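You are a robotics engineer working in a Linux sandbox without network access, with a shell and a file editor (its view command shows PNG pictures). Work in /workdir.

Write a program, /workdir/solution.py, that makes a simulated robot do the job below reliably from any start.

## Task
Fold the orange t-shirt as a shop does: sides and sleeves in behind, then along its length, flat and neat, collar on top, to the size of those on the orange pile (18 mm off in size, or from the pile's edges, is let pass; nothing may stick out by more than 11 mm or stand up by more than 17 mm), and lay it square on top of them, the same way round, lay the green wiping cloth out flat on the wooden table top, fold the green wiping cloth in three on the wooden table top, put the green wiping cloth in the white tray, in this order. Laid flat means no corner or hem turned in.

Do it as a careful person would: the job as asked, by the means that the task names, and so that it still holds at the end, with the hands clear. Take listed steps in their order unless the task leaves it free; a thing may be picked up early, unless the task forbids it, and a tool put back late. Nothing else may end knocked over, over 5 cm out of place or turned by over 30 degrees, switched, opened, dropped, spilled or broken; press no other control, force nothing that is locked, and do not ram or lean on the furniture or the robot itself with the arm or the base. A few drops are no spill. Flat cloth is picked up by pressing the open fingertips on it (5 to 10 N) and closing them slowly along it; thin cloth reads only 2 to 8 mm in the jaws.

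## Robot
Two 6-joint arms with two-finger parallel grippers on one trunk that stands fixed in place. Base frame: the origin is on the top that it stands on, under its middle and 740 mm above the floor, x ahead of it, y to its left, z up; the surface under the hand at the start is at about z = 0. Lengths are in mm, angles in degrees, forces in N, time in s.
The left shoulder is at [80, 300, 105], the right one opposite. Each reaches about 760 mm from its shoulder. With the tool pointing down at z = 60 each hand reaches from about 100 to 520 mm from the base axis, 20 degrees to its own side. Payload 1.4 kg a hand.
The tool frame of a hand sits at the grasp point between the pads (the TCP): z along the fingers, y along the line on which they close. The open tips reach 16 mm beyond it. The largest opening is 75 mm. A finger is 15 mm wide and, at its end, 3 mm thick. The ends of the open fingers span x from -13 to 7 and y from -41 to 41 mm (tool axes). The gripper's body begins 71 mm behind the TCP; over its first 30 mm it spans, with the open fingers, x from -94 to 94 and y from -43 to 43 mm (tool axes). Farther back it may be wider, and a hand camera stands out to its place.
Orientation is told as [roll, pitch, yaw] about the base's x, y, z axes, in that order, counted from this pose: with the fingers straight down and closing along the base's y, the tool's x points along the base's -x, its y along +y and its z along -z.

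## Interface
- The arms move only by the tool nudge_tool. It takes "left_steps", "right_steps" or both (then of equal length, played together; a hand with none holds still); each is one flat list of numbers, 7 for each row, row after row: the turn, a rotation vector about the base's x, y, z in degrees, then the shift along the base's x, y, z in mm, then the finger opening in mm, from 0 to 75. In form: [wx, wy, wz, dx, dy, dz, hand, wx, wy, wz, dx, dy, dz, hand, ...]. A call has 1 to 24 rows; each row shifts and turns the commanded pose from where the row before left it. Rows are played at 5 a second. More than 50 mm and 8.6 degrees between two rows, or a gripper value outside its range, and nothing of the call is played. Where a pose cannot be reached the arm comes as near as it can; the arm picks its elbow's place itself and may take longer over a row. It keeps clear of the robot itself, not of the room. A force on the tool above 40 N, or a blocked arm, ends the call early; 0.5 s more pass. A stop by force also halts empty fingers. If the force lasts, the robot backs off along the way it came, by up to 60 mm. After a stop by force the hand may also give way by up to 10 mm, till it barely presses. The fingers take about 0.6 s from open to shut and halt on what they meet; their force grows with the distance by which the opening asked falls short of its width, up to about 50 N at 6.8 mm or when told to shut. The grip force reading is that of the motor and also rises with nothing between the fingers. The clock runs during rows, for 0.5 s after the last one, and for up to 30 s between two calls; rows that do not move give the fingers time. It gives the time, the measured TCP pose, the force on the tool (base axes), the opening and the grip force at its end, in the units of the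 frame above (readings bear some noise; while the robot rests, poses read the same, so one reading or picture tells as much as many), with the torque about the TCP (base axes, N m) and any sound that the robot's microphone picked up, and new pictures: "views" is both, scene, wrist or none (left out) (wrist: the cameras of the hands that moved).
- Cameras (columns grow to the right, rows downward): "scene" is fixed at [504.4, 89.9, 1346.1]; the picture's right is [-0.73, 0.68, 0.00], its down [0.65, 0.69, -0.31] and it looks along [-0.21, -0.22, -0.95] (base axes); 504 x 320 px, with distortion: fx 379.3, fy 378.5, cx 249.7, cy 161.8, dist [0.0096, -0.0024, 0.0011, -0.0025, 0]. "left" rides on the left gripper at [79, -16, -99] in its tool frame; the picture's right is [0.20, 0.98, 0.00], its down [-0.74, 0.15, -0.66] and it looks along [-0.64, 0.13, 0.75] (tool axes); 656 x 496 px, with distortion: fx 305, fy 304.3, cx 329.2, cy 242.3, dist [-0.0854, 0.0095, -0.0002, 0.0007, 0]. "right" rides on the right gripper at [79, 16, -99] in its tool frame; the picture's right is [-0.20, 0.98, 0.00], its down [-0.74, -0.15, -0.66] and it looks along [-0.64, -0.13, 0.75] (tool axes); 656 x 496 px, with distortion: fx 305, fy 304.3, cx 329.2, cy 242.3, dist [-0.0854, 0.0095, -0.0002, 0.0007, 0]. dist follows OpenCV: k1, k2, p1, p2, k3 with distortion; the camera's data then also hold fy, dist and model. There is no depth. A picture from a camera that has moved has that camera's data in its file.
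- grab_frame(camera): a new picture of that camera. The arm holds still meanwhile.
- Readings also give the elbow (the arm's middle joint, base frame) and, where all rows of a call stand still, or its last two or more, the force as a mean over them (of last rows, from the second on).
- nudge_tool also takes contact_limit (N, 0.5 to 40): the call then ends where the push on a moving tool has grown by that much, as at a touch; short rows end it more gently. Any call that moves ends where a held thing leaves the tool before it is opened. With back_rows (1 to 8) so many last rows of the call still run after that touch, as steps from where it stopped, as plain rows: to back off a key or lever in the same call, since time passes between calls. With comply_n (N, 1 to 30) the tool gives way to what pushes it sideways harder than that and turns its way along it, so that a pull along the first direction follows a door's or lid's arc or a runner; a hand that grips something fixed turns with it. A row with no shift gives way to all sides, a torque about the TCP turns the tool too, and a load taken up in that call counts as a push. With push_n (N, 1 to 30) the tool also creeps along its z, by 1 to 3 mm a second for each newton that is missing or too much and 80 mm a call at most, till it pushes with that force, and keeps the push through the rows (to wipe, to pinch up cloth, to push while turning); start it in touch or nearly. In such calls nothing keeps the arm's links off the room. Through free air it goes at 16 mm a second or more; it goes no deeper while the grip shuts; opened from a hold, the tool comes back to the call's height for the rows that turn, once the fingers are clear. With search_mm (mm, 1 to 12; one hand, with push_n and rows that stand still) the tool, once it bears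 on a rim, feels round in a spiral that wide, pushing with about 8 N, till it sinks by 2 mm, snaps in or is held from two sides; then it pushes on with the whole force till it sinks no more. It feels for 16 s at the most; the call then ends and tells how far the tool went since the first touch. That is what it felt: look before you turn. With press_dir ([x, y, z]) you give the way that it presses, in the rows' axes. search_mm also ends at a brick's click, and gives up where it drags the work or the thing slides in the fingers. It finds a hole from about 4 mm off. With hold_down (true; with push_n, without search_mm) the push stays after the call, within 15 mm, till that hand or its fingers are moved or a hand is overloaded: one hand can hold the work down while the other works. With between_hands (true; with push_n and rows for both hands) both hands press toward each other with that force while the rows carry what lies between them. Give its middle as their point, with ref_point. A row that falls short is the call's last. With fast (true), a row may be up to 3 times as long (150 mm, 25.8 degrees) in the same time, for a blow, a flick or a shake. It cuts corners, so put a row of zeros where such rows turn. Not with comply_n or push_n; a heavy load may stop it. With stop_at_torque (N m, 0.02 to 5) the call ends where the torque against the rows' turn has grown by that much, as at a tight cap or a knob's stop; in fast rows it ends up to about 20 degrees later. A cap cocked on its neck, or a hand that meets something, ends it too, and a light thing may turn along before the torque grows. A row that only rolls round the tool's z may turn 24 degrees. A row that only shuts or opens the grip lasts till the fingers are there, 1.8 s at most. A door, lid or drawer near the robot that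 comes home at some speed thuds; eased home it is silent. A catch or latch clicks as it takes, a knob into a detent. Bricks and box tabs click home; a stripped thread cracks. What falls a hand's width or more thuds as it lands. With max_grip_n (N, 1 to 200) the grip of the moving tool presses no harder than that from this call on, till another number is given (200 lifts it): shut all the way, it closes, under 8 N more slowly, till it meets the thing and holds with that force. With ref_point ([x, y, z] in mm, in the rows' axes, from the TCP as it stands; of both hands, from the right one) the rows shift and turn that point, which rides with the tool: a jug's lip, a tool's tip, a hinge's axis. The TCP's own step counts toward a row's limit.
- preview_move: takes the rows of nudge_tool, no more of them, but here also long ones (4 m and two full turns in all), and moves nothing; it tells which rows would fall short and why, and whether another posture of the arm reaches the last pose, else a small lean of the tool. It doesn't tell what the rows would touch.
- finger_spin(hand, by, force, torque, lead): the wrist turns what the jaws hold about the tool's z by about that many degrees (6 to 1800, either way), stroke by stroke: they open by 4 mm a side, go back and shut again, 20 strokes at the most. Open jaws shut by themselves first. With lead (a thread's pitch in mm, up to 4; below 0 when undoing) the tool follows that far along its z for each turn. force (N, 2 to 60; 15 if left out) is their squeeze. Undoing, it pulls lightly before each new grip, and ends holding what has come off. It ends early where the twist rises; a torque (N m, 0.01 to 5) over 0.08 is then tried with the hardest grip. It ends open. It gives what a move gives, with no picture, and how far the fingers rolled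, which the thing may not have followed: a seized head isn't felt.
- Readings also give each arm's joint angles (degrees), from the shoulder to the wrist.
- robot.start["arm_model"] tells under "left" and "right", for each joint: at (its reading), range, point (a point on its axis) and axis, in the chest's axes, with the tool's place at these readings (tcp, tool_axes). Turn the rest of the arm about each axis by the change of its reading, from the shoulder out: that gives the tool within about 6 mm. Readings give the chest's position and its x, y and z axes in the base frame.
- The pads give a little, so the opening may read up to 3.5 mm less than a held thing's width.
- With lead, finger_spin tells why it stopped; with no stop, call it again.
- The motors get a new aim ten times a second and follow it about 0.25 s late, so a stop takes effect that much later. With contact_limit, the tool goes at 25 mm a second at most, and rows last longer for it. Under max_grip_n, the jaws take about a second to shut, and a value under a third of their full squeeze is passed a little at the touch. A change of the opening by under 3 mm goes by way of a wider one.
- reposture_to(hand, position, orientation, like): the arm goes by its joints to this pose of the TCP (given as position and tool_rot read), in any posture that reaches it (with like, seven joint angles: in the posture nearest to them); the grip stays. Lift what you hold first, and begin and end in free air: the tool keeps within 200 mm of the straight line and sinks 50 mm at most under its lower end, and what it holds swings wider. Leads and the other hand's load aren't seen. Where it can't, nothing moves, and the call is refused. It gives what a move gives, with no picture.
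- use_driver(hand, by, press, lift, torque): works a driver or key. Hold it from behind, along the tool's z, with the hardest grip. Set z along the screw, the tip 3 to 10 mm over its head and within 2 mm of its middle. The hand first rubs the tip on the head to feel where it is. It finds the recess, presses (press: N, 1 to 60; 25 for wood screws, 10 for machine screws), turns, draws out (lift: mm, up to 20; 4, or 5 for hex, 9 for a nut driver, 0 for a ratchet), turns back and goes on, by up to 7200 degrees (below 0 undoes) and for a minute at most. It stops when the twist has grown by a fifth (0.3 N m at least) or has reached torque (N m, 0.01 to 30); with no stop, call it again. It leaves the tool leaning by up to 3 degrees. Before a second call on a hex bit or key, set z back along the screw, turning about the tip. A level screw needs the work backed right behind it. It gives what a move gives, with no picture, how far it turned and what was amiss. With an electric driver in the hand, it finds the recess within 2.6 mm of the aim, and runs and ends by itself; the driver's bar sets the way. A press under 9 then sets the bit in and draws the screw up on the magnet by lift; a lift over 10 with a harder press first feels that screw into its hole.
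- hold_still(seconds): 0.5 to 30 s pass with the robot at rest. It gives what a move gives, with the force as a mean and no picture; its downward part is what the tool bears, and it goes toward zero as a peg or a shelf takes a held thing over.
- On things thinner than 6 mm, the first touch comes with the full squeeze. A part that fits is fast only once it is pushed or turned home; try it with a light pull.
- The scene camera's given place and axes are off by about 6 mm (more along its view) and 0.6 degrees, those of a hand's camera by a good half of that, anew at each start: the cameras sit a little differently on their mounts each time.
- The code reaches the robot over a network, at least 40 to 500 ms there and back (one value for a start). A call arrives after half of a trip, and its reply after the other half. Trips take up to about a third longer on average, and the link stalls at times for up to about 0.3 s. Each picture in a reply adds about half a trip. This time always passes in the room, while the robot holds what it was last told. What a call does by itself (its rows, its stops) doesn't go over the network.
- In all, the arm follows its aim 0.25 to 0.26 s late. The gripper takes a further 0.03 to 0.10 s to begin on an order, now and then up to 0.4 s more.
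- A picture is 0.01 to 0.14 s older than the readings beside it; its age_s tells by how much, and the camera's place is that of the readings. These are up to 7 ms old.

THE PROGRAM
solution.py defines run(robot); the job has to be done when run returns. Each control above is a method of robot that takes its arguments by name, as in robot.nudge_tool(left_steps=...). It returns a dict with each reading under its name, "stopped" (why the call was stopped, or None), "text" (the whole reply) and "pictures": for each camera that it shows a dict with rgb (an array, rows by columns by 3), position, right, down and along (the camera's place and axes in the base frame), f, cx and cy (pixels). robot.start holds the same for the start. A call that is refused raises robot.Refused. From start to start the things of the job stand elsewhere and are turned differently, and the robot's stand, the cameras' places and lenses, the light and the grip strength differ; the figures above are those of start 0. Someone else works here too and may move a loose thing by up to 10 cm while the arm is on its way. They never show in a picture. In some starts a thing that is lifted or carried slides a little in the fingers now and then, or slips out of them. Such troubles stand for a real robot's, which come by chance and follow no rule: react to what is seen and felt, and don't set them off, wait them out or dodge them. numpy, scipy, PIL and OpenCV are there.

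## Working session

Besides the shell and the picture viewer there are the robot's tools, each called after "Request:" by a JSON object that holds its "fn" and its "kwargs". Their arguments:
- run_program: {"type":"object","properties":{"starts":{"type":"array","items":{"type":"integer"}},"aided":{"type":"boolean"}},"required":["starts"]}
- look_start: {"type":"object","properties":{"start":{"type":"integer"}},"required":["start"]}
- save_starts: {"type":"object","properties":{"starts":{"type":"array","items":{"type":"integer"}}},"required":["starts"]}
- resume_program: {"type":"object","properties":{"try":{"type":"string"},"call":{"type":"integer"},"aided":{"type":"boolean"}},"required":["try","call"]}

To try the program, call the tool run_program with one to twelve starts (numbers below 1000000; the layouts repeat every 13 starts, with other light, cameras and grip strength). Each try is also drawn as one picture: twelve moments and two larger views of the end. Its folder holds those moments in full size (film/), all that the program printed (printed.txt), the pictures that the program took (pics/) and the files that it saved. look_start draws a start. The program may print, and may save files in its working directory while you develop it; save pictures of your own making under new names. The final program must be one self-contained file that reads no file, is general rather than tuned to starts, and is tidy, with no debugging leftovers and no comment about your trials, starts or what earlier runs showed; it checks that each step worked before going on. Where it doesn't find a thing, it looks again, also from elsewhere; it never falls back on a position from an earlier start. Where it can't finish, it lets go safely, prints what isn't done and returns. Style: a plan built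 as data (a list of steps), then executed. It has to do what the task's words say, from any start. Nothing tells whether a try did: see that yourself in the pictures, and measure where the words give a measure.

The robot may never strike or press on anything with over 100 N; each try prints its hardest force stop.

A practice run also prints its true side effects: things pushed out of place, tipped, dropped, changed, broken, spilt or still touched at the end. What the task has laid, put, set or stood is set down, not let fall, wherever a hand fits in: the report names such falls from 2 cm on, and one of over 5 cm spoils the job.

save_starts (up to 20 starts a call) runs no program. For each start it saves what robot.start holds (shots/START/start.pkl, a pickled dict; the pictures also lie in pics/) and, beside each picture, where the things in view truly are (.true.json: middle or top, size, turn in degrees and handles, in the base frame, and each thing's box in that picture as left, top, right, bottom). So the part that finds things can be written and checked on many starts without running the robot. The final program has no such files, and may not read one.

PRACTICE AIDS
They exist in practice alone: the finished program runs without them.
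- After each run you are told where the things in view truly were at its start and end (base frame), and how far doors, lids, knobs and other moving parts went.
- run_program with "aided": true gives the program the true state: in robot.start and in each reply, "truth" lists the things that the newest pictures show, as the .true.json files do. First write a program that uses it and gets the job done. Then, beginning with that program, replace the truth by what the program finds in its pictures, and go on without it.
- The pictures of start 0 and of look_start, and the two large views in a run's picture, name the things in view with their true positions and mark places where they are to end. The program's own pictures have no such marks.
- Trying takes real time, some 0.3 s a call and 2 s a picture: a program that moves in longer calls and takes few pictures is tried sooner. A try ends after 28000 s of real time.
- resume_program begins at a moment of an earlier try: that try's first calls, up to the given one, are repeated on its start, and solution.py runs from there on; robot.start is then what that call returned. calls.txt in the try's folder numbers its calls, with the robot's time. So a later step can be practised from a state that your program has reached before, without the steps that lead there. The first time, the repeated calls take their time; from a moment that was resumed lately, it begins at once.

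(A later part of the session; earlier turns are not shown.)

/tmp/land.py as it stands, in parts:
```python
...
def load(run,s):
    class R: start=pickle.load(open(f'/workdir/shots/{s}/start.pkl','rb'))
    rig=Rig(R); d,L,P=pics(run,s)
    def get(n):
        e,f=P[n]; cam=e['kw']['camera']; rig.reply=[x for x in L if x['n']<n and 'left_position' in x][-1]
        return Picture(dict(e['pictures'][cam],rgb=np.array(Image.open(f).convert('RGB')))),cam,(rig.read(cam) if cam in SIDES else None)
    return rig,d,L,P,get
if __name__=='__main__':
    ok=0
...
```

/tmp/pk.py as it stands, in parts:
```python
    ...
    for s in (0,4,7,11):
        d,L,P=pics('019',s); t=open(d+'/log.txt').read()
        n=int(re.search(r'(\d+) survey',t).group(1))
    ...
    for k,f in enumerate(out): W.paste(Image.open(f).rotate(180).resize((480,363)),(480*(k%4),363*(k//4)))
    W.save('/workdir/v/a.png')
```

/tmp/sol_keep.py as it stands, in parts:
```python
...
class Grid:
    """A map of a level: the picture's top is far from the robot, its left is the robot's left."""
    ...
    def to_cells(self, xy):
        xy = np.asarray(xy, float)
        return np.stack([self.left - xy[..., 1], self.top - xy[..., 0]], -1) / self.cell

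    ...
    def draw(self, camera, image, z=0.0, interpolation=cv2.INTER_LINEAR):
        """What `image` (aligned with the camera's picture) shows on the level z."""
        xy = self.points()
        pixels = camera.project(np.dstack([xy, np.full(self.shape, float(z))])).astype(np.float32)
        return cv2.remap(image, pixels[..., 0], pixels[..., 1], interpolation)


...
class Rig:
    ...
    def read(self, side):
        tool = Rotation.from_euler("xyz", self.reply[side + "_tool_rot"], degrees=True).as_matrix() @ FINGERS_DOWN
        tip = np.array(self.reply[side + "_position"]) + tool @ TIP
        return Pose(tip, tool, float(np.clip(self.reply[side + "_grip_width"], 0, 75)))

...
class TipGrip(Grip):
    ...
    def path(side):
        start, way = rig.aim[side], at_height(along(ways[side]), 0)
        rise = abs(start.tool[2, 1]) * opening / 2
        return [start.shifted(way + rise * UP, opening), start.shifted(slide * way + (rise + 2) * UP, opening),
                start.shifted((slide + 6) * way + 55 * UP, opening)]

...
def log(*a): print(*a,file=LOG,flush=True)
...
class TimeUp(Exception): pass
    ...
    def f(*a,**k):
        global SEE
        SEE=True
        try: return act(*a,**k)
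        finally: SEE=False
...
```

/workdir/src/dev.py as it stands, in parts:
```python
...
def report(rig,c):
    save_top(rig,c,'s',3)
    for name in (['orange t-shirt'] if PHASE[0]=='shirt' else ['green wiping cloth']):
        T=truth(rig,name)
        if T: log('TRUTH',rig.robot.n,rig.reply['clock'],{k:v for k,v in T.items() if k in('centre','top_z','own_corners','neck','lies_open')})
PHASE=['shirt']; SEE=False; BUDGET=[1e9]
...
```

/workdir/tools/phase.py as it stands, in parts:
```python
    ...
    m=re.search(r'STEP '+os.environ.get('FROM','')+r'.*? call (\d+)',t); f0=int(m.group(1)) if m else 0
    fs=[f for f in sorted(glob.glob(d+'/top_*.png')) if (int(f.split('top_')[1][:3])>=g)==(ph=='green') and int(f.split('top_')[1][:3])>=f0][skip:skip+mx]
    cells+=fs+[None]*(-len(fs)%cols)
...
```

```bash
cd /workdir; cat src/d_see.py; cat src/c_rig.py
```

```text
# ------------------------------------------------------------------ seeing

TABLE = Grid((-80, 820), (-820, 480), 2.0)
CLOTH_Z = 3.0
FINGER = [(x, y, z) for z, xs, ys in ((16, (4, -10), (0, 3)), (-55, (16, -42), (0, 26)), (-72, (16, -42), (0, 26)))
          for x in xs for y in ys]
GRIPPER_BODY = [(x, y, z) for x in (-40, 15) for y in (-52, 52) for z in (-72, -100)]


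class Picture(Camera):
    """A camera's picture with its colours sorted: a score above zero means cloth of that colour."""

    def __init__(self, picture):
        super().__init__(picture)
        smooth = cv2.GaussianBlur(self.rgb.astype(np.float32), (0, 0), 0.6)
        logs = np.log(smooth + 6)
        self.bright = smooth.max(axis=2)
        self.red, self.yellow = logs[..., 0] - logs[..., 1], logs[..., 1] - logs[..., 2]
        warm = self.red[(self.bright > 70) & (self.yellow > 0.2) & (self.red > 0.05)]
        split = 0.38
        for _ in range(4):
            low, high = warm[warm < split], warm[warm >= split]
            if min(len(low), len(high)) > 500:
                split = float(np.clip((np.median(low) + np.median(high)) / 2, 0.32, 0.44))
        lit = np.percentile(self.bright[self.yellow > 0.2], 70) if len(warm) else 150
        split = split + 0.28 * np.maximum(1 - self.bright / lit, 0)
        self.wood = (self.red > -0.2) & (self.red < split) & (self.yellow > 0.1) & (self.bright > 35)
        tone = np.median((self.red + self.yellow)[self.wood & (self.yellow > 0.22)]) if self.wood.any() else 0.5
        grey = np.minimum(0.62 * tone - self.red - self.yellow, self.red + 0.2)
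        white = np.minimum(grey, self.bright / 80 - 1)
        orange = np.minimum(self.red - split, self.yellow - 0.25)
        enclosed = cv2.morphologyEx(cv2.morphologyEx((orange > 0).astype(np.uint8), cv2.MORPH_OPEN, disc(1)), cv2.MORPH_CLOSE, disc(12))
        printed = ndimage.binary_fill_holes(enclosed) & (cv2.dilate((white > -0.2 * tone).astype(np.uint8), disc(3)) > 0)
        self.score = {"orange": np.where(printed, np.maximum(orange, 0.1), orange), "green": -0.2 - self.red,
                      "white": np.minimum(grey, self.bright / 35 - 1)}
        self.hidden = np.zeros(self.wood.shape, np.uint8)

    def hide_gripper(self, pose):
        """Marks what the fingers and the gripper's body cover in a hand camera's picture."""
        parts = [[(x, sign * (pose.opening / 2 + y), z) for x, y, z in FINGER] for sign in (1, -1)] + [GRIPPER_BODY]
        for part in parts:
            pixels = self.project(pose.tcp + np.array(part) @ pose.tool.T)
            cv2.fillConvexPoly(self.hidden, cv2.convexHull(pixels[pixels[:, 0] > -5000].astype(np.int32)), 1)
        self.hidden = cv2.dilate(self.hidden, disc(9))

    def mount_error(self, hand):
        """How far a hand camera sits from its given place, in the tool's axes, going by the fingertips; None if they are unclear."""
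        normals, ends = [], []
        for sign in (1, -1):
            end, inside = (hand.tcp + hand.tool @ [x, sign * (hand.opening / 2 + y), z] for x, y, z in ((5, 1.5, 16), (-6, 5, -8)))
            expected, seed = self.project([end, inside])
            col, row = seed.astype(int)
            dark = self.bright < 0.6 * self.bright[row, col] + 0.4 * np.percentile(self.bright[row - 45:row + 45, col - 45:col + 45], 75)
            labels = ndimage.label(cv2.morphologyEx(dark.astype(np.uint8), cv2.MORPH_OPEN, disc(2)))[0]
            finger = np.argwhere((labels == labels[row, col]) & dark)[:, ::-1]
            near = finger[np.linalg.norm(finger - expected, axis=1) < 32]
            if len(near) < 100:
                return None
            reach = near @ unit(expected - seed)
            tip = near[reach > reach.max() - 2].mean(axis=0)
            if np.mean(np.linalg.norm(finger - tip, axis=1) < 10) * len(finger) > 125:
                return None
            ray = unit(self.rays(tip)[0])
            normals.append(np.eye(3) - np.outer(ray, ray))
            ends.append(end)
        eye = np.linalg.solve(sum(normals), sum(normal @ end for normal, end in zip(normals, ends)))
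        sound = np.linalg.norm(normals[0] @ (eye - ends[0])) < 0.5 and np.linalg.norm(eye - self.position) < 16
        return (eye - self.position) @ hand.tool if sound else None

    def hide_arm(self, skeleton):
        radii = 55 * self.focal[0] / np.linalg.norm(skeleton - self.position, axis=1)
        for pixel, radius in zip(self.project(skeleton), radii):
            cv2.circle(self.hidden, (int(pixel[0]), int(pixel[1])), int(radius), 1, -1)

    def mapped(self, mask, level):
        """A mask of the picture on the table map, without what the robot hides."""
        return TABLE.draw(self, (mask & (self.hidden == 0)).astype(np.uint8), level, cv2.INTER_NEAREST) > 0

    def patches(self, colour, level, least_area, within=True):
        """The areas of that colour on the table map, largest first."""
        mask = ((TABLE.draw(self, self.score[colour], level) > 0) & within).astype(np.uint8)
        labels, _ = ndimage.label(cv2.morphologyEx(mask, cv2.MORPH_OPEN, disc(1)))
        areas = np.bincount(labels.ravel())[1:] * TABLE.cell ** 2
        return [Patch(labels == k + 1, colour, level) for k in np.argsort(-areas) if areas[k] >= least_area]

    def edge_pixels(self, colour):
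        """Pixels where a thing of that colour borders on bare wood, and for each a point just inside it."""
        cloth = cv2.morphologyEx(ndimage.binary_fill_holes(self.score[colour] > 0).astype(np.uint8), cv2.MORPH_OPEN, disc(2))
        wood = cv2.morphologyEx((self.wood & (cloth == 0)).astype(np.uint8), cv2.MORPH_OPEN, disc(2))
        dark = cv2.dilate(((self.bright < 40) & (self.red < 0.45) & (cloth == 0)).astype(np.uint8), disc(5))
        rim = (cloth > cv2.erode(cloth, disc(1))) & (cv2.dilate(wood, disc(3)) > 0) & (dark == 0) & (self.hidden == 0)
        rows, cols = np.nonzero(rim)
        pixels, slopes = np.column_stack([cols, rows]).astype(float), np.gradient(cv2.GaussianBlur(cloth.astype(np.float32), (0, 0), 3))
        return pixels, pixels + 20 * np.column_stack([slope[rows, cols] for slope in slopes[::-1]])


def disc(radius):
    return cv2.getStructuringElement(cv2.MORPH_ELLIPSE, (2 * radius + 1, 2 * radius + 1))


class Patch:
    """A connected area on the table map."""

    pose = doubt = np.zeros(0)

    def __init__(self, mask, colour, level, grid=TABLE):
        self.mask, self.colour, self.level, self.grid = ndimage.binary_fill_holes(mask), colour, level, grid
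        rows, cols = np.nonzero(self.mask)
        self.points = grid.to_base(np.column_stack([cols, rows]))
        self.area = len(rows) * grid.cell ** 2
        self.centre = self.points.mean(axis=0)
        inside = self.mask.astype(np.uint8)
        contour = max(cv2.findContours(inside, cv2.RETR_EXTERNAL, cv2.CHAIN_APPROX_NONE)[0], key=len)
        self.outline = grid.to_base(contour[:, 0])
        inner, outer = (cv2.distanceTransform(m, cv2.DIST_L2, cv2.DIST_MASK_PRECISE) for m in (inside, 1 - inside))
        self.field = cv2.GaussianBlur(np.where(self.mask, 0.5 - inner, outer - 0.5).astype(float), (0, 0), 1.0) * grid.cell

    def hull(self):
        """The patch with its notches filled."""
        cells = cv2.convexHull(np.round(self.grid.to_cells(self.outline)).astype(np.int32))
        return Patch(cv2.fillConvexPoly(np.zeros(self.mask.shape, np.uint8), cells, 1) > 0, self.colour, self.level, self.grid)

    def outermost(self, heading):
        reach = self.outline @ along(heading)
        return self.outline[reach > reach.max() - 2].mean(axis=0)

    def distance(self, xy, eye=None, pose=None):
        """How far points lie outside the patch; below zero inside."""
        cells = self.grid.to_cells(np.reshape(xy, (-1, 2)))
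        return ndimage.map_coordinates(self.field, [cells[:, 1], cells[:, 0]], order=1, mode="nearest")


class Frame:
    """A place and a heading on the table: u runs along the heading, v to its left."""

    def __init__(self, origin, heading):
        self.origin, self.heading = np.array(origin, float), wrap(heading)
        self.axes = np.array([along(heading), along(heading + 90)])

    def local(self, xy):
        return (np.asarray(xy) - self.origin) @ self.axes.T

    def place(self, u, v):
        return self.origin + np.array([u, v]) @ self.axes


def fit_line(points):
    """Offset and slope of v over u through the points, heeding outliers little."""
    u, v = np.asarray(points, float).T
    weights = np.ones(len(u))
    for _ in range(6):
        slope, offset = np.polyfit(u, v, 1, w=weights)
        weights = 1 / np.sqrt(1 + ((v - offset - slope * u) / 3) ** 2)
    return offset, slope


def box_frame(patch, heading):
    """The middle and axis of a roughly oblong patch, within 45 degrees of `heading`, its length and its width."""
    centre, _, angle = cv2.minAreaRect(patch.outline.astype(np.float32))
    frame = Frame(centre, heading + wrap(angle - heading, 90))
    for _ in range(2):
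        local = frame.local(patch.outline)
        low, high = local[:, 0].min(), local[:, 0].max()
        inset = min(35, (high - low) / 4)
        sides = local[(local[:, 0] > low + inset) & (local[:, 0] < high - inset)]
        middle = (sides[:, 1].min() + sides[:, 1].max()) / 2
        left, right = fit_line(sides[sides[:, 1] > middle]), fit_line(sides[sides[:, 1] < middle])
        frame = Frame(frame.place((low + high) / 2, (left[0] + right[0]) / 2),
                      frame.heading + math.degrees((left[1] + right[1]) / 2))
    return frame, np.ptp(frame.local(patch.outline)[:, 0]), left[0] - right[0]


class Block:
    """An upright prism on the table whose outline is known and whose pose (x, y, heading) is sought."""

    doubt = np.array([25.0, 25.0, 8.0])

    def __init__(self, colour, half_outline, foot, level):
        half = np.array(half_outline, float)
        self.colour, self.foot, self.level = colour, foot, level
        self.shape, self.pose = np.vstack([half, half[::-1] * [1, -1]]), None
        self.length, self.width = np.ptp(self.shape, axis=0)

    @property
    def frame(self):
        return Frame(self.pose[:2], self.pose[2])

    def distance(self, xy, eye, pose):
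        """How far points on the top's level lie outside the prism as it looks from the eye."""
        frame = Frame(pose[:2], pose[2])
        eye_xy = frame.local(eye[:2])
        foot = eye_xy + (self.shape - eye_xy) * (eye[2] - self.level) / (eye[2] - self.foot)
        sides = spatial.ConvexHull(np.vstack([self.shape, foot])).equations
        return (frame.local(xy) @ sides[:, :2].T + sides[:, 2]).max(axis=1)

    def search(self, inside, outside, headings):
        """Takes the pose that best agrees with two masks of the table map; gives the share of it that was seen."""
        evidence = (inside.astype(np.float32) - outside)[::2, ::2]
        reach = int(np.linalg.norm(self.shape, axis=1).max() / (2 * TABLE.cell)) + 10
        best = -math.inf
        for heading in headings:
            cells = reach - (self.shape @ Frame((0, 0), heading).axes)[:, ::-1] / (2 * TABLE.cell)
            body = cv2.fillPoly(np.zeros((2 * reach + 1,) * 2, np.uint8), [np.round(cells).astype(np.int32)], 1)
            ring = cv2.dilate(body, disc(4)) - body
            votes = cv2.filter2D(evidence, -1, body - 0.5 * ring.astype(np.float32), borderType=cv2.BORDER_CONSTANT)
            row, col = np.unravel_index(np.argmax(votes), votes.shape)
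            if votes[row, col] / body.sum() > best:
                best, self.pose = votes[row, col] / body.sum(), np.array([*TABLE.to_base([2 * col, 2 * row]), heading])
        return best


class Sighting:
    """The edges of one colour in a picture, as rays from a camera whose pose is only roughly known.

    A hand camera's error is a shift, which takes the hand's readings to the map, and a turn in the tool's axes about its tip.
    """

    def __init__(self, picture, colour, hand=None, shift=(0, 0), spread=0.0, sag=0.0, skew=(0, 0, 0)):
        self.rays, self.inner_rays = (picture.rays(pixels) if len(pixels) else np.zeros((0, 3)) for pixels in picture.edge_pixels(colour))
        self.picture, self.position, self.spread, self.fit = picture, picture.position, spread, 0.0
        self.pivot, self.axes = (picture.position, np.eye(3)) if hand is None else (hand.tip, hand.tool)
        self.error = np.array([*shift, -sag, *skew], float)
        self.doubt = np.full(6, 1e-3) if hand is None else np.array([spread, spread, 3.0, 1.7, 1.7, 3.0])

    @property
    def shift(self):
        return self.error[:2]

    def corrected(self, error):
        """The camera's place with that error, and by how much it is turned."""
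        spin = Rotation.from_rotvec(self.axes @ error[3:], degrees=True).as_matrix()
        return self.pivot + error[:3] + spin @ (self.position - self.pivot), spin

    def cast(self, level, error=None, chosen=slice(None), inner=False):
        """Where the rays meet a level, and the eye that they come from."""
        eye, spin = self.corrected(self.error if error is None else error)
        rays = (self.inner_rays if inner else self.rays)[chosen] @ spin.T
        return (eye + rays * ((level - eye[2]) / np.minimum(rays[:, 2:], -0.05)))[:, :2], eye

    def close_up(self, patch, xy):
        """A patch as this sighting shows it round a point; what is out of its view stays as it was."""
        grid, camera = Grid(xy[0] + np.array([-100, 100]), xy[1] + np.array([-100, 100]), 1.5), copy.copy(self.picture)
        camera.position, spin = self.corrected(self.error)
        camera.axes = spin @ camera.axes
        seen = grid.draw(camera, 1 - camera.hidden, patch.level, cv2.INTER_NEAREST) > 0
        mask = np.where(seen, grid.draw(camera, camera.score[patch.colour], patch.level) > 0,
                        patch.distance(grid.points()).reshape(grid.shape) < 0)
        return Patch(mask, patch.colour, patch.level, grid) if mask.sum() > 100 else None


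def align(thing, sightings, within=260.0, doubt=None):
    """Fits sightings to a patch or a block, as far as they lie `within` reach of their hands. Sets each one's share that fits.

    A block's pose is fitted with them, as far as the doubt about it goes.
    """
    parts = []
    for sighting in sightings:
        points = sighting.cast(thing.level)[0]
        if len(points) >= 30:
            by_hand = sighting.spread > 0
            far = np.linalg.norm(points - sighting.pivot[:2], axis=1) * by_hand
            gate = 25 + 1.5 * sighting.spread + 0.1 * far
            outside, inside = (thing.distance(*sighting.cast(thing.level, inner=inner), thing.pose) for inner in (False, True))
            chosen = np.nonzero((far < within) & (np.abs(outside) < gate) & (inside < outside))[0]
            if len(chosen) >= 30:
                chosen = chosen[::max(1, len(chosen) // 300)]
                parts.append((sighting, chosen, 1.5 + far[chosen] / 100 + 1.5 * (not by_hand)))
    if not parts:
        return

    def gaps(values, k):
< truncated lines 274-285 >
...t, values, x_scale=doubt, max_nfev=20, args=(reach,)).x
    for k, (sighting, _, _) in enumerate(parts):
        sighting.error, sighting.fit = values[6 * k:6 * k + 6], float(np.mean(np.abs(gaps(values, k)) < 2))
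    thing.pose = values[6 * len(parts):]


def shirt_frame(patch):
    """The mirror axis of a spread shirt, from the top of its shoulders toward its hem, and its misfit."""
    outline = patch.outline[::3]

    def misfit(v):
        frame = Frame(patch.centre + v[1] * along(v[0] + 90), v[0])
        return patch.distance(frame.origin + (frame.local(outline) * [1, -1]) @ frame.axes)

    start = min(np.arange(0, 180, 3.0), key=lambda heading: np.abs(misfit([heading, 0])).mean())
    fit = optimize.least_squares(misfit, [start, 0.0], loss="soft_l1", f_scale=3).x
    frame = Frame(patch.centre + fit[1] * along(fit[0] + 90), fit[0])
    local = frame.local(patch.outline)
    if local[np.argmax(np.abs(local[:, 1])), 0] > 0:
        frame = Frame(frame.origin, frame.heading + 180)
    top = frame.local(patch.outline)[:, 0].min()
    return Frame(frame.place(top, 0), frame.heading), float(np.abs(misfit(fit)).mean())


def cuff_of(patch, frame, sign):
    """The outer tip and the lower corner of the sleeve on the side `sign` of the frame; None if it is not spread out."""
    local = frame.local(patch.outline) * [1, sign]
    body = np.median([side_of(patch, frame, u, sign) for u in np.linspace(0.6, 0.9, 7) * local[:, 0].max()])
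    if local[:, 1].max() < max(body + 55, 225):
        return None
    sleeve = local[local[:, 1] > body + 20]
    tip, corner = sleeve[np.argmax(sleeve[:, 1])], sleeve[np.argmax(sleeve @ [1, 0.4])]
    return frame.place(*(tip * [1, sign])), frame.place(*(corner * [1, sign]))


def side_of(patch, frame, u, sign):
    """How far the patch reaches from the frame's axis at u, on the side `sign`."""
    local = frame.local(patch.outline)
    return (local[np.abs(local[:, 0] - u) < 8, 1] * sign).max(initial=-100)


# ------------------------------------------------------------------ motion

HULL = np.array([(x, y, z) for x in (-94, -44, 6) for y in (-48, 0, 48) for z in (-71, -101)]
                + [(x, y, z) for x in (60, 96) for y in (-36, 0, 36) for z in (-82, -120)], float)
WALL_Y = 425.0


class Pose:
    def __init__(self, tip, tool, opening=None):
        self.tip, self.tool, self.opening = np.array(tip, float), np.array(tool, float), opening

    @property
    def tcp(self):
        return self.tip - self.tool @ TIP

    @property
    def hull(self):
        """Points on the gripper's body and camera."""
        return self.tcp + HULL @ self.tool.T

    def shifted(self, by, opening=None):
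        return Pose(self.tip + by, self.tool, self.opening if opening is None else opening)

    def toward(self, other, share):
        spin = Rotation.from_rotvec(turn_between(self.tool, other.tool) * share, degrees=True).as_matrix()
        return Pose(self.tip + (other.tip - self.tip) * share, spin @ self.tool,
                    self.opening + (other.opening - self.opening) * share)


class Offsets:
    """How far the scene camera's map lies from each hand's readings, learnt from the hand cameras.

    A Gaussian process: both hands share the scene camera's error, and each adds its own.
    """

    MIDDLE = np.array([400.0, -200.0])

    def __init__(self):
        self.samples = []

    def add(self, side, xy, shift):
        self.samples.append((side, np.array(xy), np.array(shift)))

    def covariance(self, side_a, a, side_b, b):
        linear = 0.018 ** 2 * ((a - self.MIDDLE) @ (b - self.MIDDLE))
        own = 5 ** 2 + linear + 3 ** 2 * math.exp(-np.sum((a - b) ** 2) / (2 * 150 ** 2))
        return 12 ** 2 + linear + (side_a == side_b) * own

    def at(self, side, xy):
        """The shift from reading to map there, and how unsure it is."""
        if not self.samples:
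            return np.zeros(2), 18.0
        xy = np.array(xy[:2], float)
        known = np.array([[self.covariance(*a[:2], *b[:2]) for b in self.samples] for a in self.samples])
        link = np.array([self.covariance(side, xy, *a[:2]) for a in self.samples])
        weights = np.linalg.solve(known + 9 * np.eye(len(link)), link)
        doubt = max(self.covariance(side, xy, side, xy) - weights @ link, 0)
        return weights @ np.array([a[2] for a in self.samples]), math.sqrt(doubt + 25)

    def to_arm(self, side, xy):
        return np.array(xy[:2]) - self.at(side, xy)[0]


PARKED = {"left": 0.0, "right": -85.0}
PARKED_AHEAD = {"left": 0.0, "right": 35.0}
PARKED_RIGHT = {"left": -70.0, "right": -85.0}
LOOKOUTS = (("left", (400, 200)), ("right", (420, -230)), ("right", (230, -540)))


class Rig:
    """Both arms: keeps the commanded poses and turns paths into rows."""

    def __init__(self, robot):
        self.robot, self.reply = robot, dict(robot.start)
        self.arms = {side: Arm(side, robot.start) for side in SIDES}
        self.aim = {side: self.read(side) for side in SIDES}
        self.adrift = set()
        self.offsets = Offsets()
        self.obstacles = {}
        self.scene = None
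        self.mounts = {side: [] for side in SIDES}
        for side in SIDES:
            self.calibrate(side, Picture(robot.start["pictures"][side]))

    def read(self, side):
        tool = Rotation.from_euler("xyz", self.reply[side + "_tool_rot"], degrees=True).as_matrix() @ FINGERS_DOWN
        tip = np.array(self.reply[side + "_position"]) + tool @ TIP
        return Pose(tip, tool, float(np.clip(self.reply[side + "_grip_width"], 0, 75)))

    def feasible(self, side, pose):
        """The nearest pose that the arm reaches; by the wall, the wrist leans away from it."""
        for lean in range(0, 41, 4):
            near = Pose(*self.arms[side].nearest(pose.tip, turn([1, 0, 0], lean) @ pose.tool), pose.opening)
            if near.tip[1] < 250 or max(self.skeleton(side, near)[:, 1].max() + 30, near.hull[:, 1].max()) < WALL_Y:
                break
        return near

    def rows_along(self, paths, speed, grip_speed):
        """One pose a row for each hand; the hands pass their waypoints together."""
        def between(starts, goals, shift, spin, opening):
            count = max(max(np.linalg.norm(goal.tcp - starts[side].tcp) / shift, abs(goal.opening - starts[side].opening) / opening,
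                            np.linalg.norm(turn_between(starts[side].tool, goal.tool)) / spin, 1) for side, goal in goals.items())
            count = math.ceil(count - 1e-6)
            return [{side: starts[side].toward(goal, (n + 1) / count) for side, goal in goals.items()} for n in range(count)]

        last = {side: self.aim[side] for side in paths}
        rows = [last]
        for k in range(max(map(len, paths.values()))):
            goals = {side: path[min(k, len(path) - 1)] for side, path in paths.items()}
            goals = {side: Pose(goal.tip, goal.tool, last[side].opening if goal.opening is None else goal.opening)
                     for side, goal in goals.items()}
            for row in between(last, goals, min(speed / 5, 120), np.clip(speed / 25, 8, 20), grip_speed / 5):
                reached = {side: self.feasible(side, pose) for side, pose in row.items()}
                rows += between(rows[-1], reached, 145, 25, 80)
            last = goals
        return {side: [row[side] for row in rows[1:]] for side in paths}

    def move(self, paths, speed=200.0, grip_speed=150.0, **options):
        """Plays the waypoints of one hand or both. Tells why it stopped early, else None."""
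        rows, self.scene = self.rows_along(paths, speed, grip_speed), None
        count = len(next(iter(rows.values())))
        for first in range(0, count, 24):
            steps = {}
            for side in rows:
                poses = [self.aim[side]] + rows[side][first:first + 24]
                steps[side + "_steps"] = [[*turn_between(a.tool, b.tool), *(b.tcp - a.tcp), min(max(b.opening, 0), 75)]
                                          for a, b in zip(poses, poses[1:])]
                self.aim[side] = poses[-1]
            table = np.vstack(list(steps.values()))
            extra = dict(options)
            if np.linalg.norm(table[:, :3], axis=1).max() > 8.5 or np.linalg.norm(table[:, 3:6], axis=1).max() > 49.5:
                extra["fast"] = True
            self.reply = self.robot.nudge_tool(**{k: [float(v) for row in t for v in row] for k, t in steps.items()}, **extra)
            short = [line for line in self.reply["text"].splitlines() if "out of reach" in line]
            if self.reply["stopped"] or short:
                for side in rows:
                    here = self.read(side)
                    self.aim[side] = Pose(here.tip, here.tool, self.aim[side].opening)
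                self.adrift |= set(rows)
                return self.reply["stopped"] or short[0]
        return None

    def pose(self, side, xy, z, heading=None, opening=None, lean=0.0, roll=0.0):
        """A pose with the fingers as steep as the arm allows, but leaning by at least `lean`."""
        arm, tip = self.arms[side], at_height(xy, z)
        heading = arm.outward(tip) if heading is None else heading
        return Pose(tip, tool_axes(heading, arm.easy_lean(tip, heading, roll, lean), roll), opening)

    def headroom(self, side, pose):
        """How far the gripper's body and camera are above the table and the obstacles, which are blocks with their heights."""
        hull = pose.hull
        xy, floor = hull[:, :2] + self.offsets.at(side, pose.tip)[0], np.zeros(len(hull))
        for block, top in self.obstacles.items():
            gap = (np.abs(block.frame.local(xy)) - [block.length / 2, block.width / 2]).max(axis=1)
            floor = np.maximum(floor, top - 2.5 * np.maximum(gap - 6, 0))
        return (hull[:, 2] - floor).min()

    def tilted(self, side, xy, z, tool, opening=None):
        """A pose with the given axes, tilted as far as its reach demands and raised as far as obstacles do."""
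        tip = at_height(xy, z)
        for share in (0.7, 1.0):
            pose = Pose(tip, self.arms[side].eased(tip, tool), opening)
            tip = tip + share * max(18 - self.headroom(side, pose), 0) * UP
        return Pose(tip, pose.tool, opening)

    def contact(self, side, xy):
        """What the tip's height reads when it touches the table; the arm sags as it stretches."""
        return 2 + 6 * (np.linalg.norm(np.asarray(xy)[:2] - self.arms[side].base[:2]) / 600) ** 2

    def droop(self, pose):
        """How a leaning hand hangs in the play of its joints, unseen by the readings: a turn in the tool's axes."""
        pull = np.cross(pose.tool[:, 2], -UP)
        return pose.tool.T @ unit(pull) * 3.5 * math.tanh(np.linalg.norm(pull) / 0.25)

    def pressing(self, side, pose, newtons, sideways=(0, 0)):
        return Pose(*self.arms[side].pushing(pose.tip, pose.tool, at_height(sideways, -newtons)), pose.opening)

    def by_joints(self, side, start, goal, count):
        """Waypoints from one pose to another, straight in the joints, which keeps them within reach."""
        arm = self.arms[side]
        q0, q1 = arm.solve(start.tip, start.tool)[0], arm.solve(goal.tip, goal.tool)[0]
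        return [Pose(*arm.frames(q0 + (q1 - q0) * (k + 1) / count)[2:], goal.opening) for k in range(count)]

    def travel(self, goals, **options):
        """Free moves from poses above the work to others."""
        count = 1
        for side, goal in goals.items():
            arm, start = self.arms[side], self.aim[side]
            swing = np.abs(arm.solve(goal.tip, goal.tool)[0] - arm.solve(start.tip, start.tool)[0]).max()
            count = max(count, math.ceil(np.linalg.norm(goal.tip - start.tip) / 80), math.ceil(swing / 16))
        paths = {side: self.by_joints(side, self.aim[side], goal, count) for side, goal in goals.items()}
        return self.move(paths, speed=600, grip_speed=400, **options)

    def park(self, headings=PARKED):
        """Draws the arms back from the table's middle, out of the scene camera's way."""
        goals = {side: self.pose(side, self.arms[side].base[:2] + 200 * along(heading), 200) for side, heading in headings.items()}
        goals = {side: goal for side, goal in goals.items() if np.linalg.norm(goal.tip - self.aim[side].tip) > 1}
        if goals:
            self.travel(goals)
        for side in self.adrift & set(goals):
            goal = goals[side]
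            joints = np.insert(self.arms[side].solve(goal.tip, goal.tool)[0], 2, 0.0)
            angles = Rotation.from_matrix(goal.tool @ FINGERS_DOWN).as_euler("xyz", degrees=True)
            self.reply = self.robot.reposture_to(hand=side, position=goal.tcp.tolist(), orientation=angles.tolist(),
                                                 like=joints.tolist())
            self.aim[side] = Pose(goal.tip, goal.tool, self.aim[side].opening)
            self.adrift.discard(side)

    def skeleton(self, side, pose):
        """Points along an arm's middle line, and across its gripper's body and camera."""
        arm = self.arms[side]
        joints, axes, _, _ = arm.frames(arm.solve(pose.tip, pose.tool)[0])
        motor = joints[4] - 45 * axes[4] * arm.mirror[1, 1]
        chain = [*joints[1:5], motor, joints[4], pose.tip - 70 * pose.tool[:, 2]]
        chain += [pose.tcp + pose.tool @ corner for corner in ((55, 0, -100), (-22, 0, -95))]
        return np.vstack([np.linspace(a, b, 6) for a, b in zip(chain, chain[1:])])

    def calibrate(self, side, picture):
        """Corrects a hand camera's place by what its pictures so far show of the open fingers."""
        hand, errors = self.read(side), self.mounts[side]
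        error = picture.mount_error(hand) if hand.opening > 20 and len(errors) < 9 else None
        if error is not None:
            errors.append(error)
        if errors:
            picture.position = picture.position + hand.tool @ np.median(errors, axis=0)

    def look(self, name):
        """A camera's picture; that of the scene is kept till an arm moves."""
        if name == "scene" and self.scene:
            return self.scene
        picture = Picture(self.robot.grab_frame(camera=name)["pictures"][name])
        if name in SIDES:
            self.calibrate(name, picture)
            picture.hide_gripper(self.read(name))
        else:
            self.scene = picture
            for side in SIDES:
                picture.hide_arm(self.skeleton(side, self.read(side)))
            report(self, picture)  #dev
        return picture

    def views(self, parking):
        """Pictures of the table: from the scene camera with the arms here and there, then from the hands held high."""
        for headings in [parking] + [other for other in (PARKED, PARKED_AHEAD, PARKED_RIGHT) if other is not parking]:
            self.park(headings)
            yield self.look("scene")
        for side, xy in LOOKOUTS:
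            self.park()
            self.travel({side: self.pose(side, xy, 300, lean=30)})
            yield self.look(side)
```

```bash
cd /workdir; cat /tmp/pk.py | head -20; cat > /tmp/an/crown.py <<'E'
import sys,ast; sys.path.insert(0,'/tmp')
from land import *
from PIL import ImageDraw
exec(open('/workdir/src/g_green.py').read())
def crowns(run,starts):
    for s in starts:
        rig,d,L,P,get=load(run,s); T=None; wd=0; out=None; first=True
        for l in open(d+'/log.txt').read().splitlines():
            if l.startswith('taut'): wd=int(l.split()[2])
            if l.startswith('TRUTH'): T=(int(l.split()[1]),ast.literal_eval(l[l.index('{'):]))
            if l.startswith(('next','STEP')) and out: out['after']=T[1].get('lies_open'); yield out; out=None
            if l.startswith('next'):
                if wd>355: out=dict(s=s,n=T[0],T=T[1],wd=wd,rig=rig,get=get,P=P,took=None,held=np.array([float(v) for v in l[l.index('[')+1:l.index(']')].split()]))
            if l.startswith('took') and out: out['took']=np.array(ast.literal_eval(l[5:]))
if __name__=='__main__':
    cells=[]
    for c in crowns('023',[int(a) for a in sys.argv[1:]]):
        pic,_,_=c['get'](c['n']); G_=Grid((230,730),(-560,-60),1.6)
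        g=G_.draw(pic,pic.rgb[...,1].astype(np.float32),3,cv2.INTER_CUBIC); m=G_.draw(pic,pic.score['green'],3)>0
        med=np.median(g[m]); im=Image.fromarray(np.clip((g/med-1)*500+128,0,255).astype(np.uint8)).convert('RGB'); D=ImageDraw.Draw(im)
        D.text((3,3),f"{c['s']} {c['n']} ->{c['after']}",fill=(255,0,0))
        if c['took'] is not None: x,y=G_.to_cells(c['took'][None])[0]; D.ellipse([x-6,y-6,x+6,y+6],outline=(0,0,255))
        cells.append(im)
    w,h=cells[0].size; cols=6; W=Image.new('RGB',(w*cols,h*(-(-len(cells)//cols))))
    for k,im in enumerate(cells): W.paste(im,(w*(k%cols),h*(k//cols)))
    W.save('/workdir/v/a.png'); print(W.size)
E
python3 /tmp/an/crown.py 0 1 2 3 4 5 6 7
```

```text
import pickle,sys,glob,re
from PIL import Image
def pics(run,s):
    d=f'/workdir/runs/{run}_start{s}'; L=pickle.load(open(d+'/log.pkl','rb'))
    fs=sorted(glob.glob(d+'/pics/*.png')); g=[e for e in L if e['name']=='grab_frame']
    return d,L,{e['n']:(e,fs[3+k]) for k,e in enumerate(g) if 3+k<len(fs)}
if __name__=='__main__':
    out=[]
    for s in (0,4,7,11):
        d,L,P=pics('019',s); t=open(d+'/log.txt').read()
        n=int(re.search(r'(\d+) survey',t).group(1))
        out+=[P[n+1][1],P[n+2][1]]
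    print(out)
    W=Image.new('RGB',(480*4,363*2))
    for k,f in enumerate(out): W.paste(Image.open(f).rotate(180).resize((480,363)),(480*(k%4),363*(k//4)))
    W.save('/workdir/v/a.png')
(1872, 1248)
```

View /workdir/v/a.png

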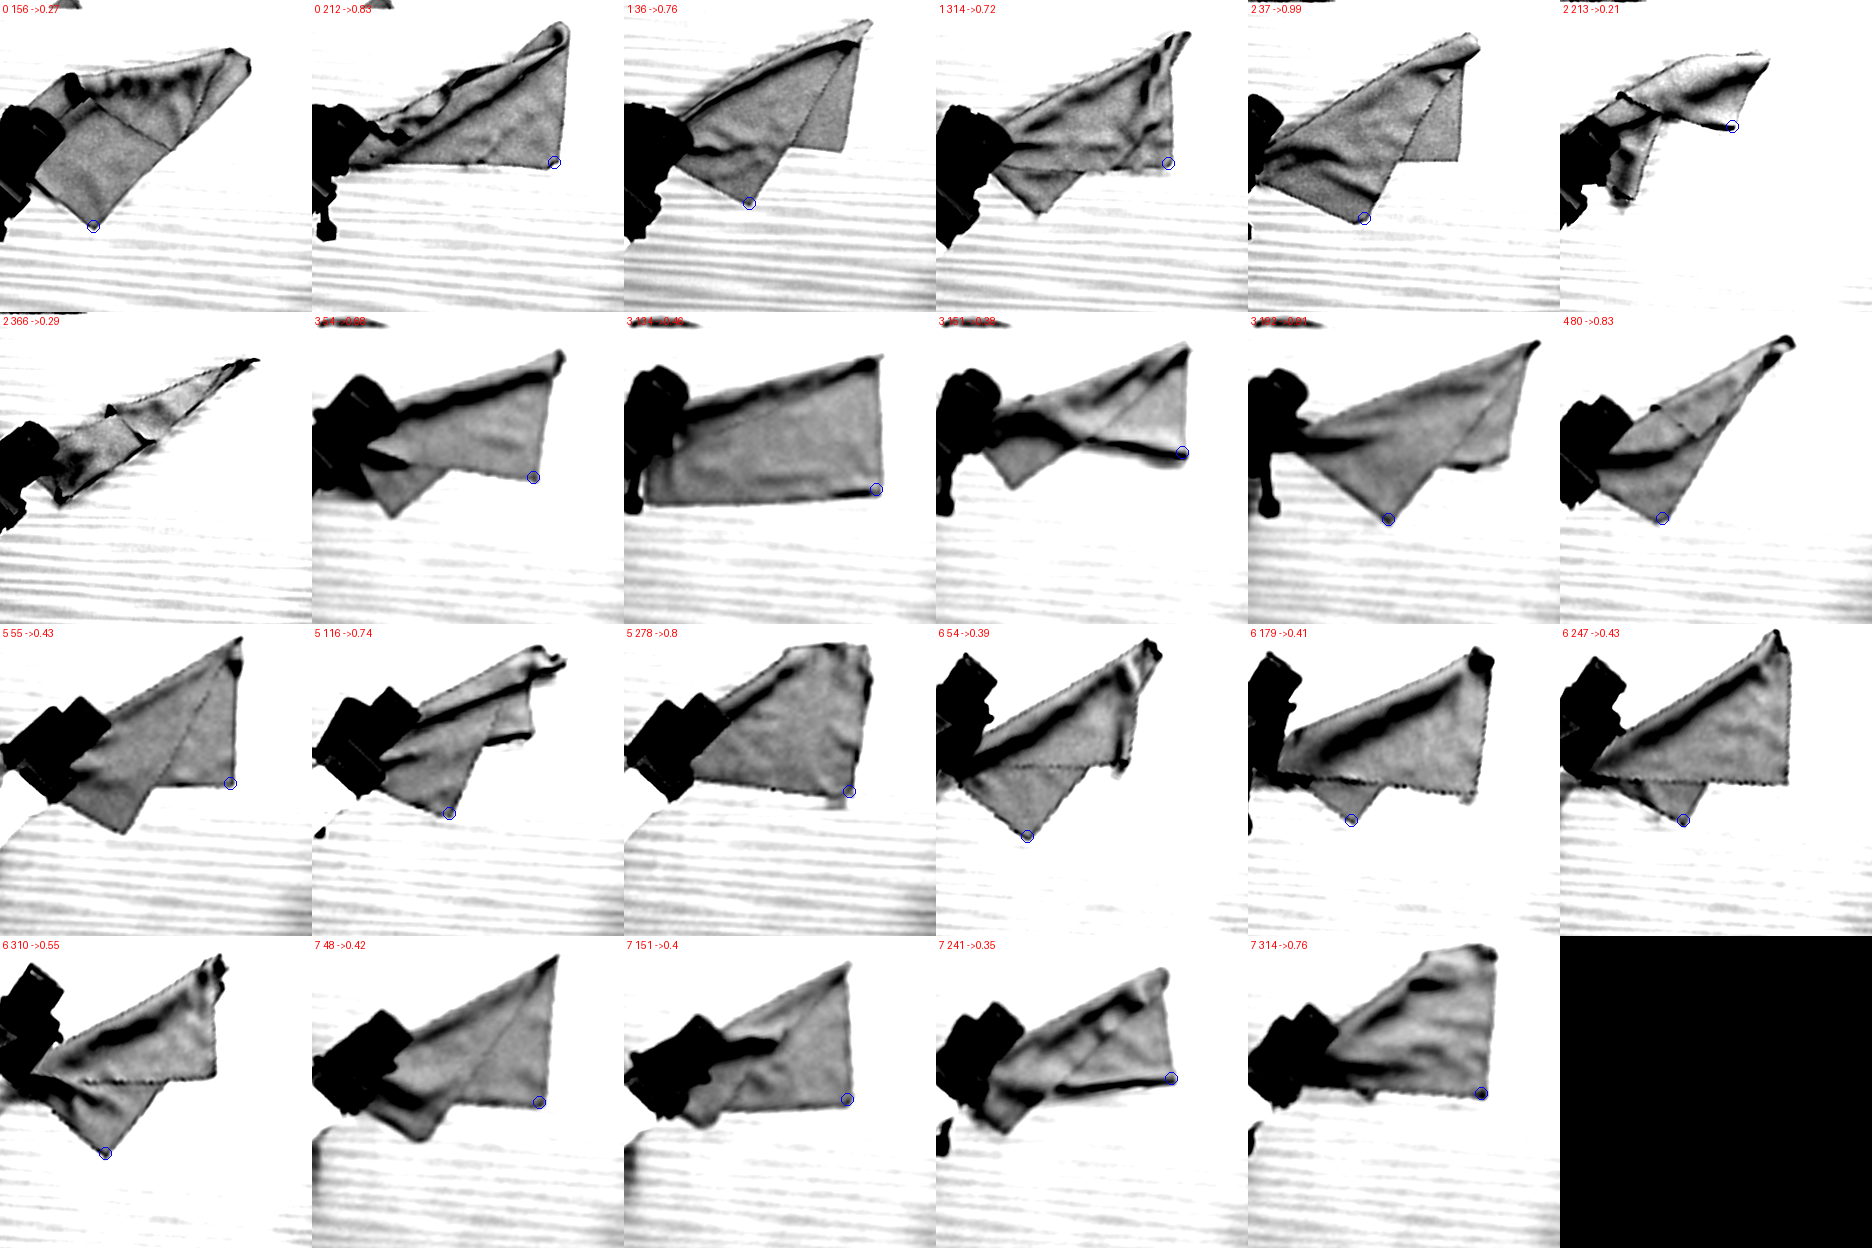

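```bash
cd /workdir; cat > /tmp/an/crown2.py <<'E'
exec(open('/tmp/an/crown.py').read().split("if __name__")[0])
cells=[]
for c in crowns('023',[int(a) for a in sys.argv[1:]]):
    if c['took'] is None or (c['s'],c['n']) not in ((3,54),(3,192),(7,48),(6,54),(5,55),(1,314),(7,151),(2,37)): continue
    n=min(k for k in c['P'] if k>c['n']); pic,cam,h=c['get'](n)
    g=pic.rgb[...,1].astype(np.float32); med=np.median(g[pic.score['green']>0])
    im=Image.fromarray(np.clip((g/med-1)*300+128,0,255).astype(np.uint8)).convert('RGB').rotate(180).resize((480,363)); D=ImageDraw.Draw(im)
    D.text((3,3),f"{c['s']} {c['n']} ->{c['after']}",fill=(255,0,0)); cells.append(im)
w,h=cells[0].size; cols=4; W=Image.new('RGB',(w*cols,h*(-(-len(cells)//cols))))
for k,im in enumerate(cells): W.paste(im,(w*(k%cols),h*(k//cols)))
W.save('/workdir/v/a.png'); print(W.size)
E
python3 /tmp/an/crown2.py 1 2 3 5 6 7
```

```text
(1920, 726)
```

View /workdir/v/a.png

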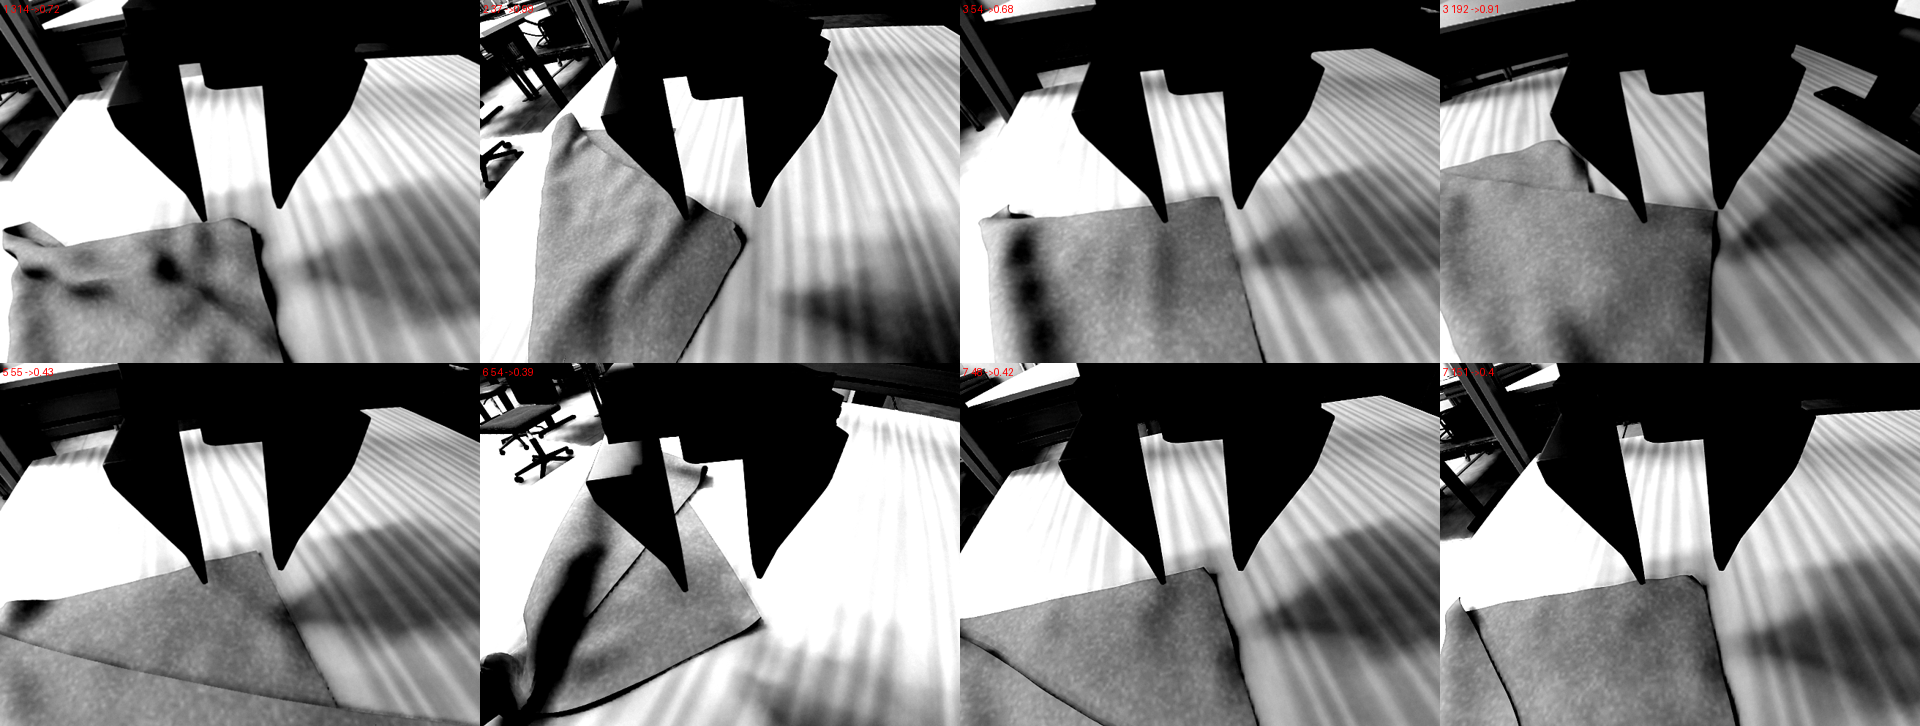

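```bash
cd /workdir; cat > tools/tops.py <<'E'
import sys,glob,re,os,ast
from PIL import Image, ImageDraw
# tops.py RUN W COLS x0,x1,y0,y1 s:n,n,n ...
run,w,cols=sys.argv[1],int(sys.argv[2]),int(sys.argv[3]); x0,x1,y0,y1=map(float,sys.argv[4].split(','))
box=[int(v/1.5) for v in (450-y1,760-x1,450-y0,760-x0)]; h=int(w*(box[3]-box[1])/(box[2]-box[0])); cells=[]
for a in sys.argv[5:]:
    s,ns=a.split(':'); d=f'/workdir/runs/{run}_start{s}'; fs={int(f.split('top_')[1][:3]):f for f in glob.glob(d+'/top_*.png')}
    T={int(l.split()[1]):ast.literal_eval(l[l.index('{'):]) for l in open(d+'/log.txt') if l.startswith('TRUTH')}
    for n in ns.split(','):
        for k in ([k for k in sorted(fs) if int(n.split('-')[0])<=k<=int(n.split('-')[1])] if '-' in n else [max(k for k in fs if k<=int(n))]):
            im=Image.open(fs[k]).crop(box).resize((w,h),Image.LANCZOS); D=ImageDraw.Draw(im); t=T.get(k,{})
            D.text((3,3),f'{s} {k} {t.get("lies_open")} z{t.get("top_z")} '+' '.join(str(int(c[2])) for c in t.get('own_corners',[])),fill=(0,0,255))
            if os.environ.get('DOTS'):
                for c in t.get('own_corners',[]): x,y=(y1-c[1])/(y1-y0)*w,(x1-c[0])/(x1-x0)*h; D.ellipse([x-1.5,y-1.5,x+1.5,y+1.5],fill=(255,0,0))
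            cells.append(im)
W=Image.new('RGB',(w*cols,h*(-(-len(cells)//cols))))
for k,im in enumerate(cells): W.paste(im,(w*(k%cols),h*(k//cols)))
W.save('/workdir/v/a.png'); print(W.size)
E
python3 tools/tops.py 023 220 9 170,730,-500,-60 0:259,275,291,307 1:51,68,83,99 2:60 4:110,126,147,162,177,193 5:147,164 3:224 11:212,228,244,260,276,291 8:258,274,291; grep -h oblong runs/023_start{0,1,2,4,5,11}/log.txt | grep "oblong 1 1[0-9]" | awk '$NF!=""' | grep -v "[0-9][0-9][0-9]\.[0-9] *\]" | awk '{ if (length($0)<200) print }' | grep -E "\[ ?[0-9 ][0-9.]+ +[0-9.]+ +[-0-9.]+ +[-0-9.]+ +[-0-9.]+ ?\]$" | awk 'NR<60' | grep -vE " (4|5|6|7|8|9)[0-9]\.[0-9]? .*\]$" | head -30
```

```text
(1980, 840)
oblong 1 11.0 [31.  58.6] -2 351 251 [34.9  3.7 14.  15.8  1.6]
oblong 1 11.0 [-22.1   2.9] 3 381 250 [5.  3.  8.3 4.3 4.8]
oblong 1 11.0 [55.9 12.5] 4 334 233 [26.7 14.1 17.1  6.3 13.8]
oblong 1 11.0 [11.1  7.8] 13 385 251 [ 3.4  4.1 11.6  7.1  4.8]
oblong 1 11.0 [58.4 32.6] 5 382 253 [7.1 5.5 5.8 1.5 2.6]
oblong 1 11.0 [ 4.2 -9. ] 9 380 252 [8.1 4.9 6.3 3.7 4.9]
oblong 1 11.0 [-99.7  44.9] -6 152 138 [109.4 108.8  31.1  23.5  59.7]
oblong 1 11.0 [127.2 -12.2] 107 376 78 [808.6 168.6  31.5   9.7  22.2]
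oblong 1 11.0 [14.8 18.5] 12 382 248 [6.6 0.5 3.  5.8 1.5]
oblong 1 11.0 [-62.4  45.5] 11 141 248 [240.4   0.9  25.6   8.6  25.7]
oblong 1 11.0 [-64.2  65.9] 109 220 106 [138.7 141.3  37.8  26.4  52.8]
oblong 1 11.0 [42.6 18.6] 15 374 207 [70.  39.5 22.2 33.8  6.2]
oblong 1 11.0 [61.1 92.2] 7 335 244 [41.6  3.1 27.3 28.8  5.5]
oblong 1 11.0 [12.5 15.7] 7 377 246 [ 3.3  0.8  9.  14.7  1.5]
oblong 1 11.0 [45.7  7.6] 17 347 244 [30.   2.7  0.9  0.2  0.5]
oblong 1 11.0 [-0.  32.9] 8 370 246 [ 8.8  1.2 11.4 17.6  5.3]
oblong 1 11.0 [58.  46.5] 5 347 246 [32.6  0.8  4.2  9.   0.3]
oblong 1 12.5 [13.2 16.5] 8 377 246 [ 3.5  1.   6.6 11.6  2.6]
oblong 1 11.0 [-64.   45.2] 15 137 251 [246.8   4.4   5.9  11.    9.9]
oblong 1 11.0 [125.5 -73.2] 88 412 123 [450.9 123.7 105.7   2.8  61.8]
oblong 1 11.0 [74.1 25.5] 2 342 222 [ 5.7 25.  33.8 12.6 19.9]
oblong 1 11.0 [75.9 73.4] 1 384 232 [33.4 14.7 30.3  5.8  9.8]
oblong 1 11.0 [ 19.3 -13.2] 6 383 246 [9.6 0.7 7.7 7.6 3.8]
oblong 1 11.0 [-90.1  88.9] -23 131 132 [136.  114.6  27.4  24.2  40.6]
oblong 1 11.0 [25.5 28.2] 10 353 224 [14.9 23.1 36.1 15.5 13.9]
oblong 1 11.0 [41.1 47.1] 5 375 242 [ 7.8  5.1 33.7  8.7 19.3]
oblong 1 11.0 [ -5.9 -17.5] 4 380 248 [ 3.7  0.9 20.  27.1  7.4]
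oblong 1 11.0 [ 37.8 -13.7] 14 351 248 [30.7  0.8 20.5 27.7  4. ]
oblong 1 11.0 [ -4.8 -21.4] 5 382 249 [ 3.3  2.2 22.7 27.3  6.1]
oblong 1 11.0 [44.1 -6.4] 11 350 247 [30.4  0.1 19.8 23.8  4.1]
```

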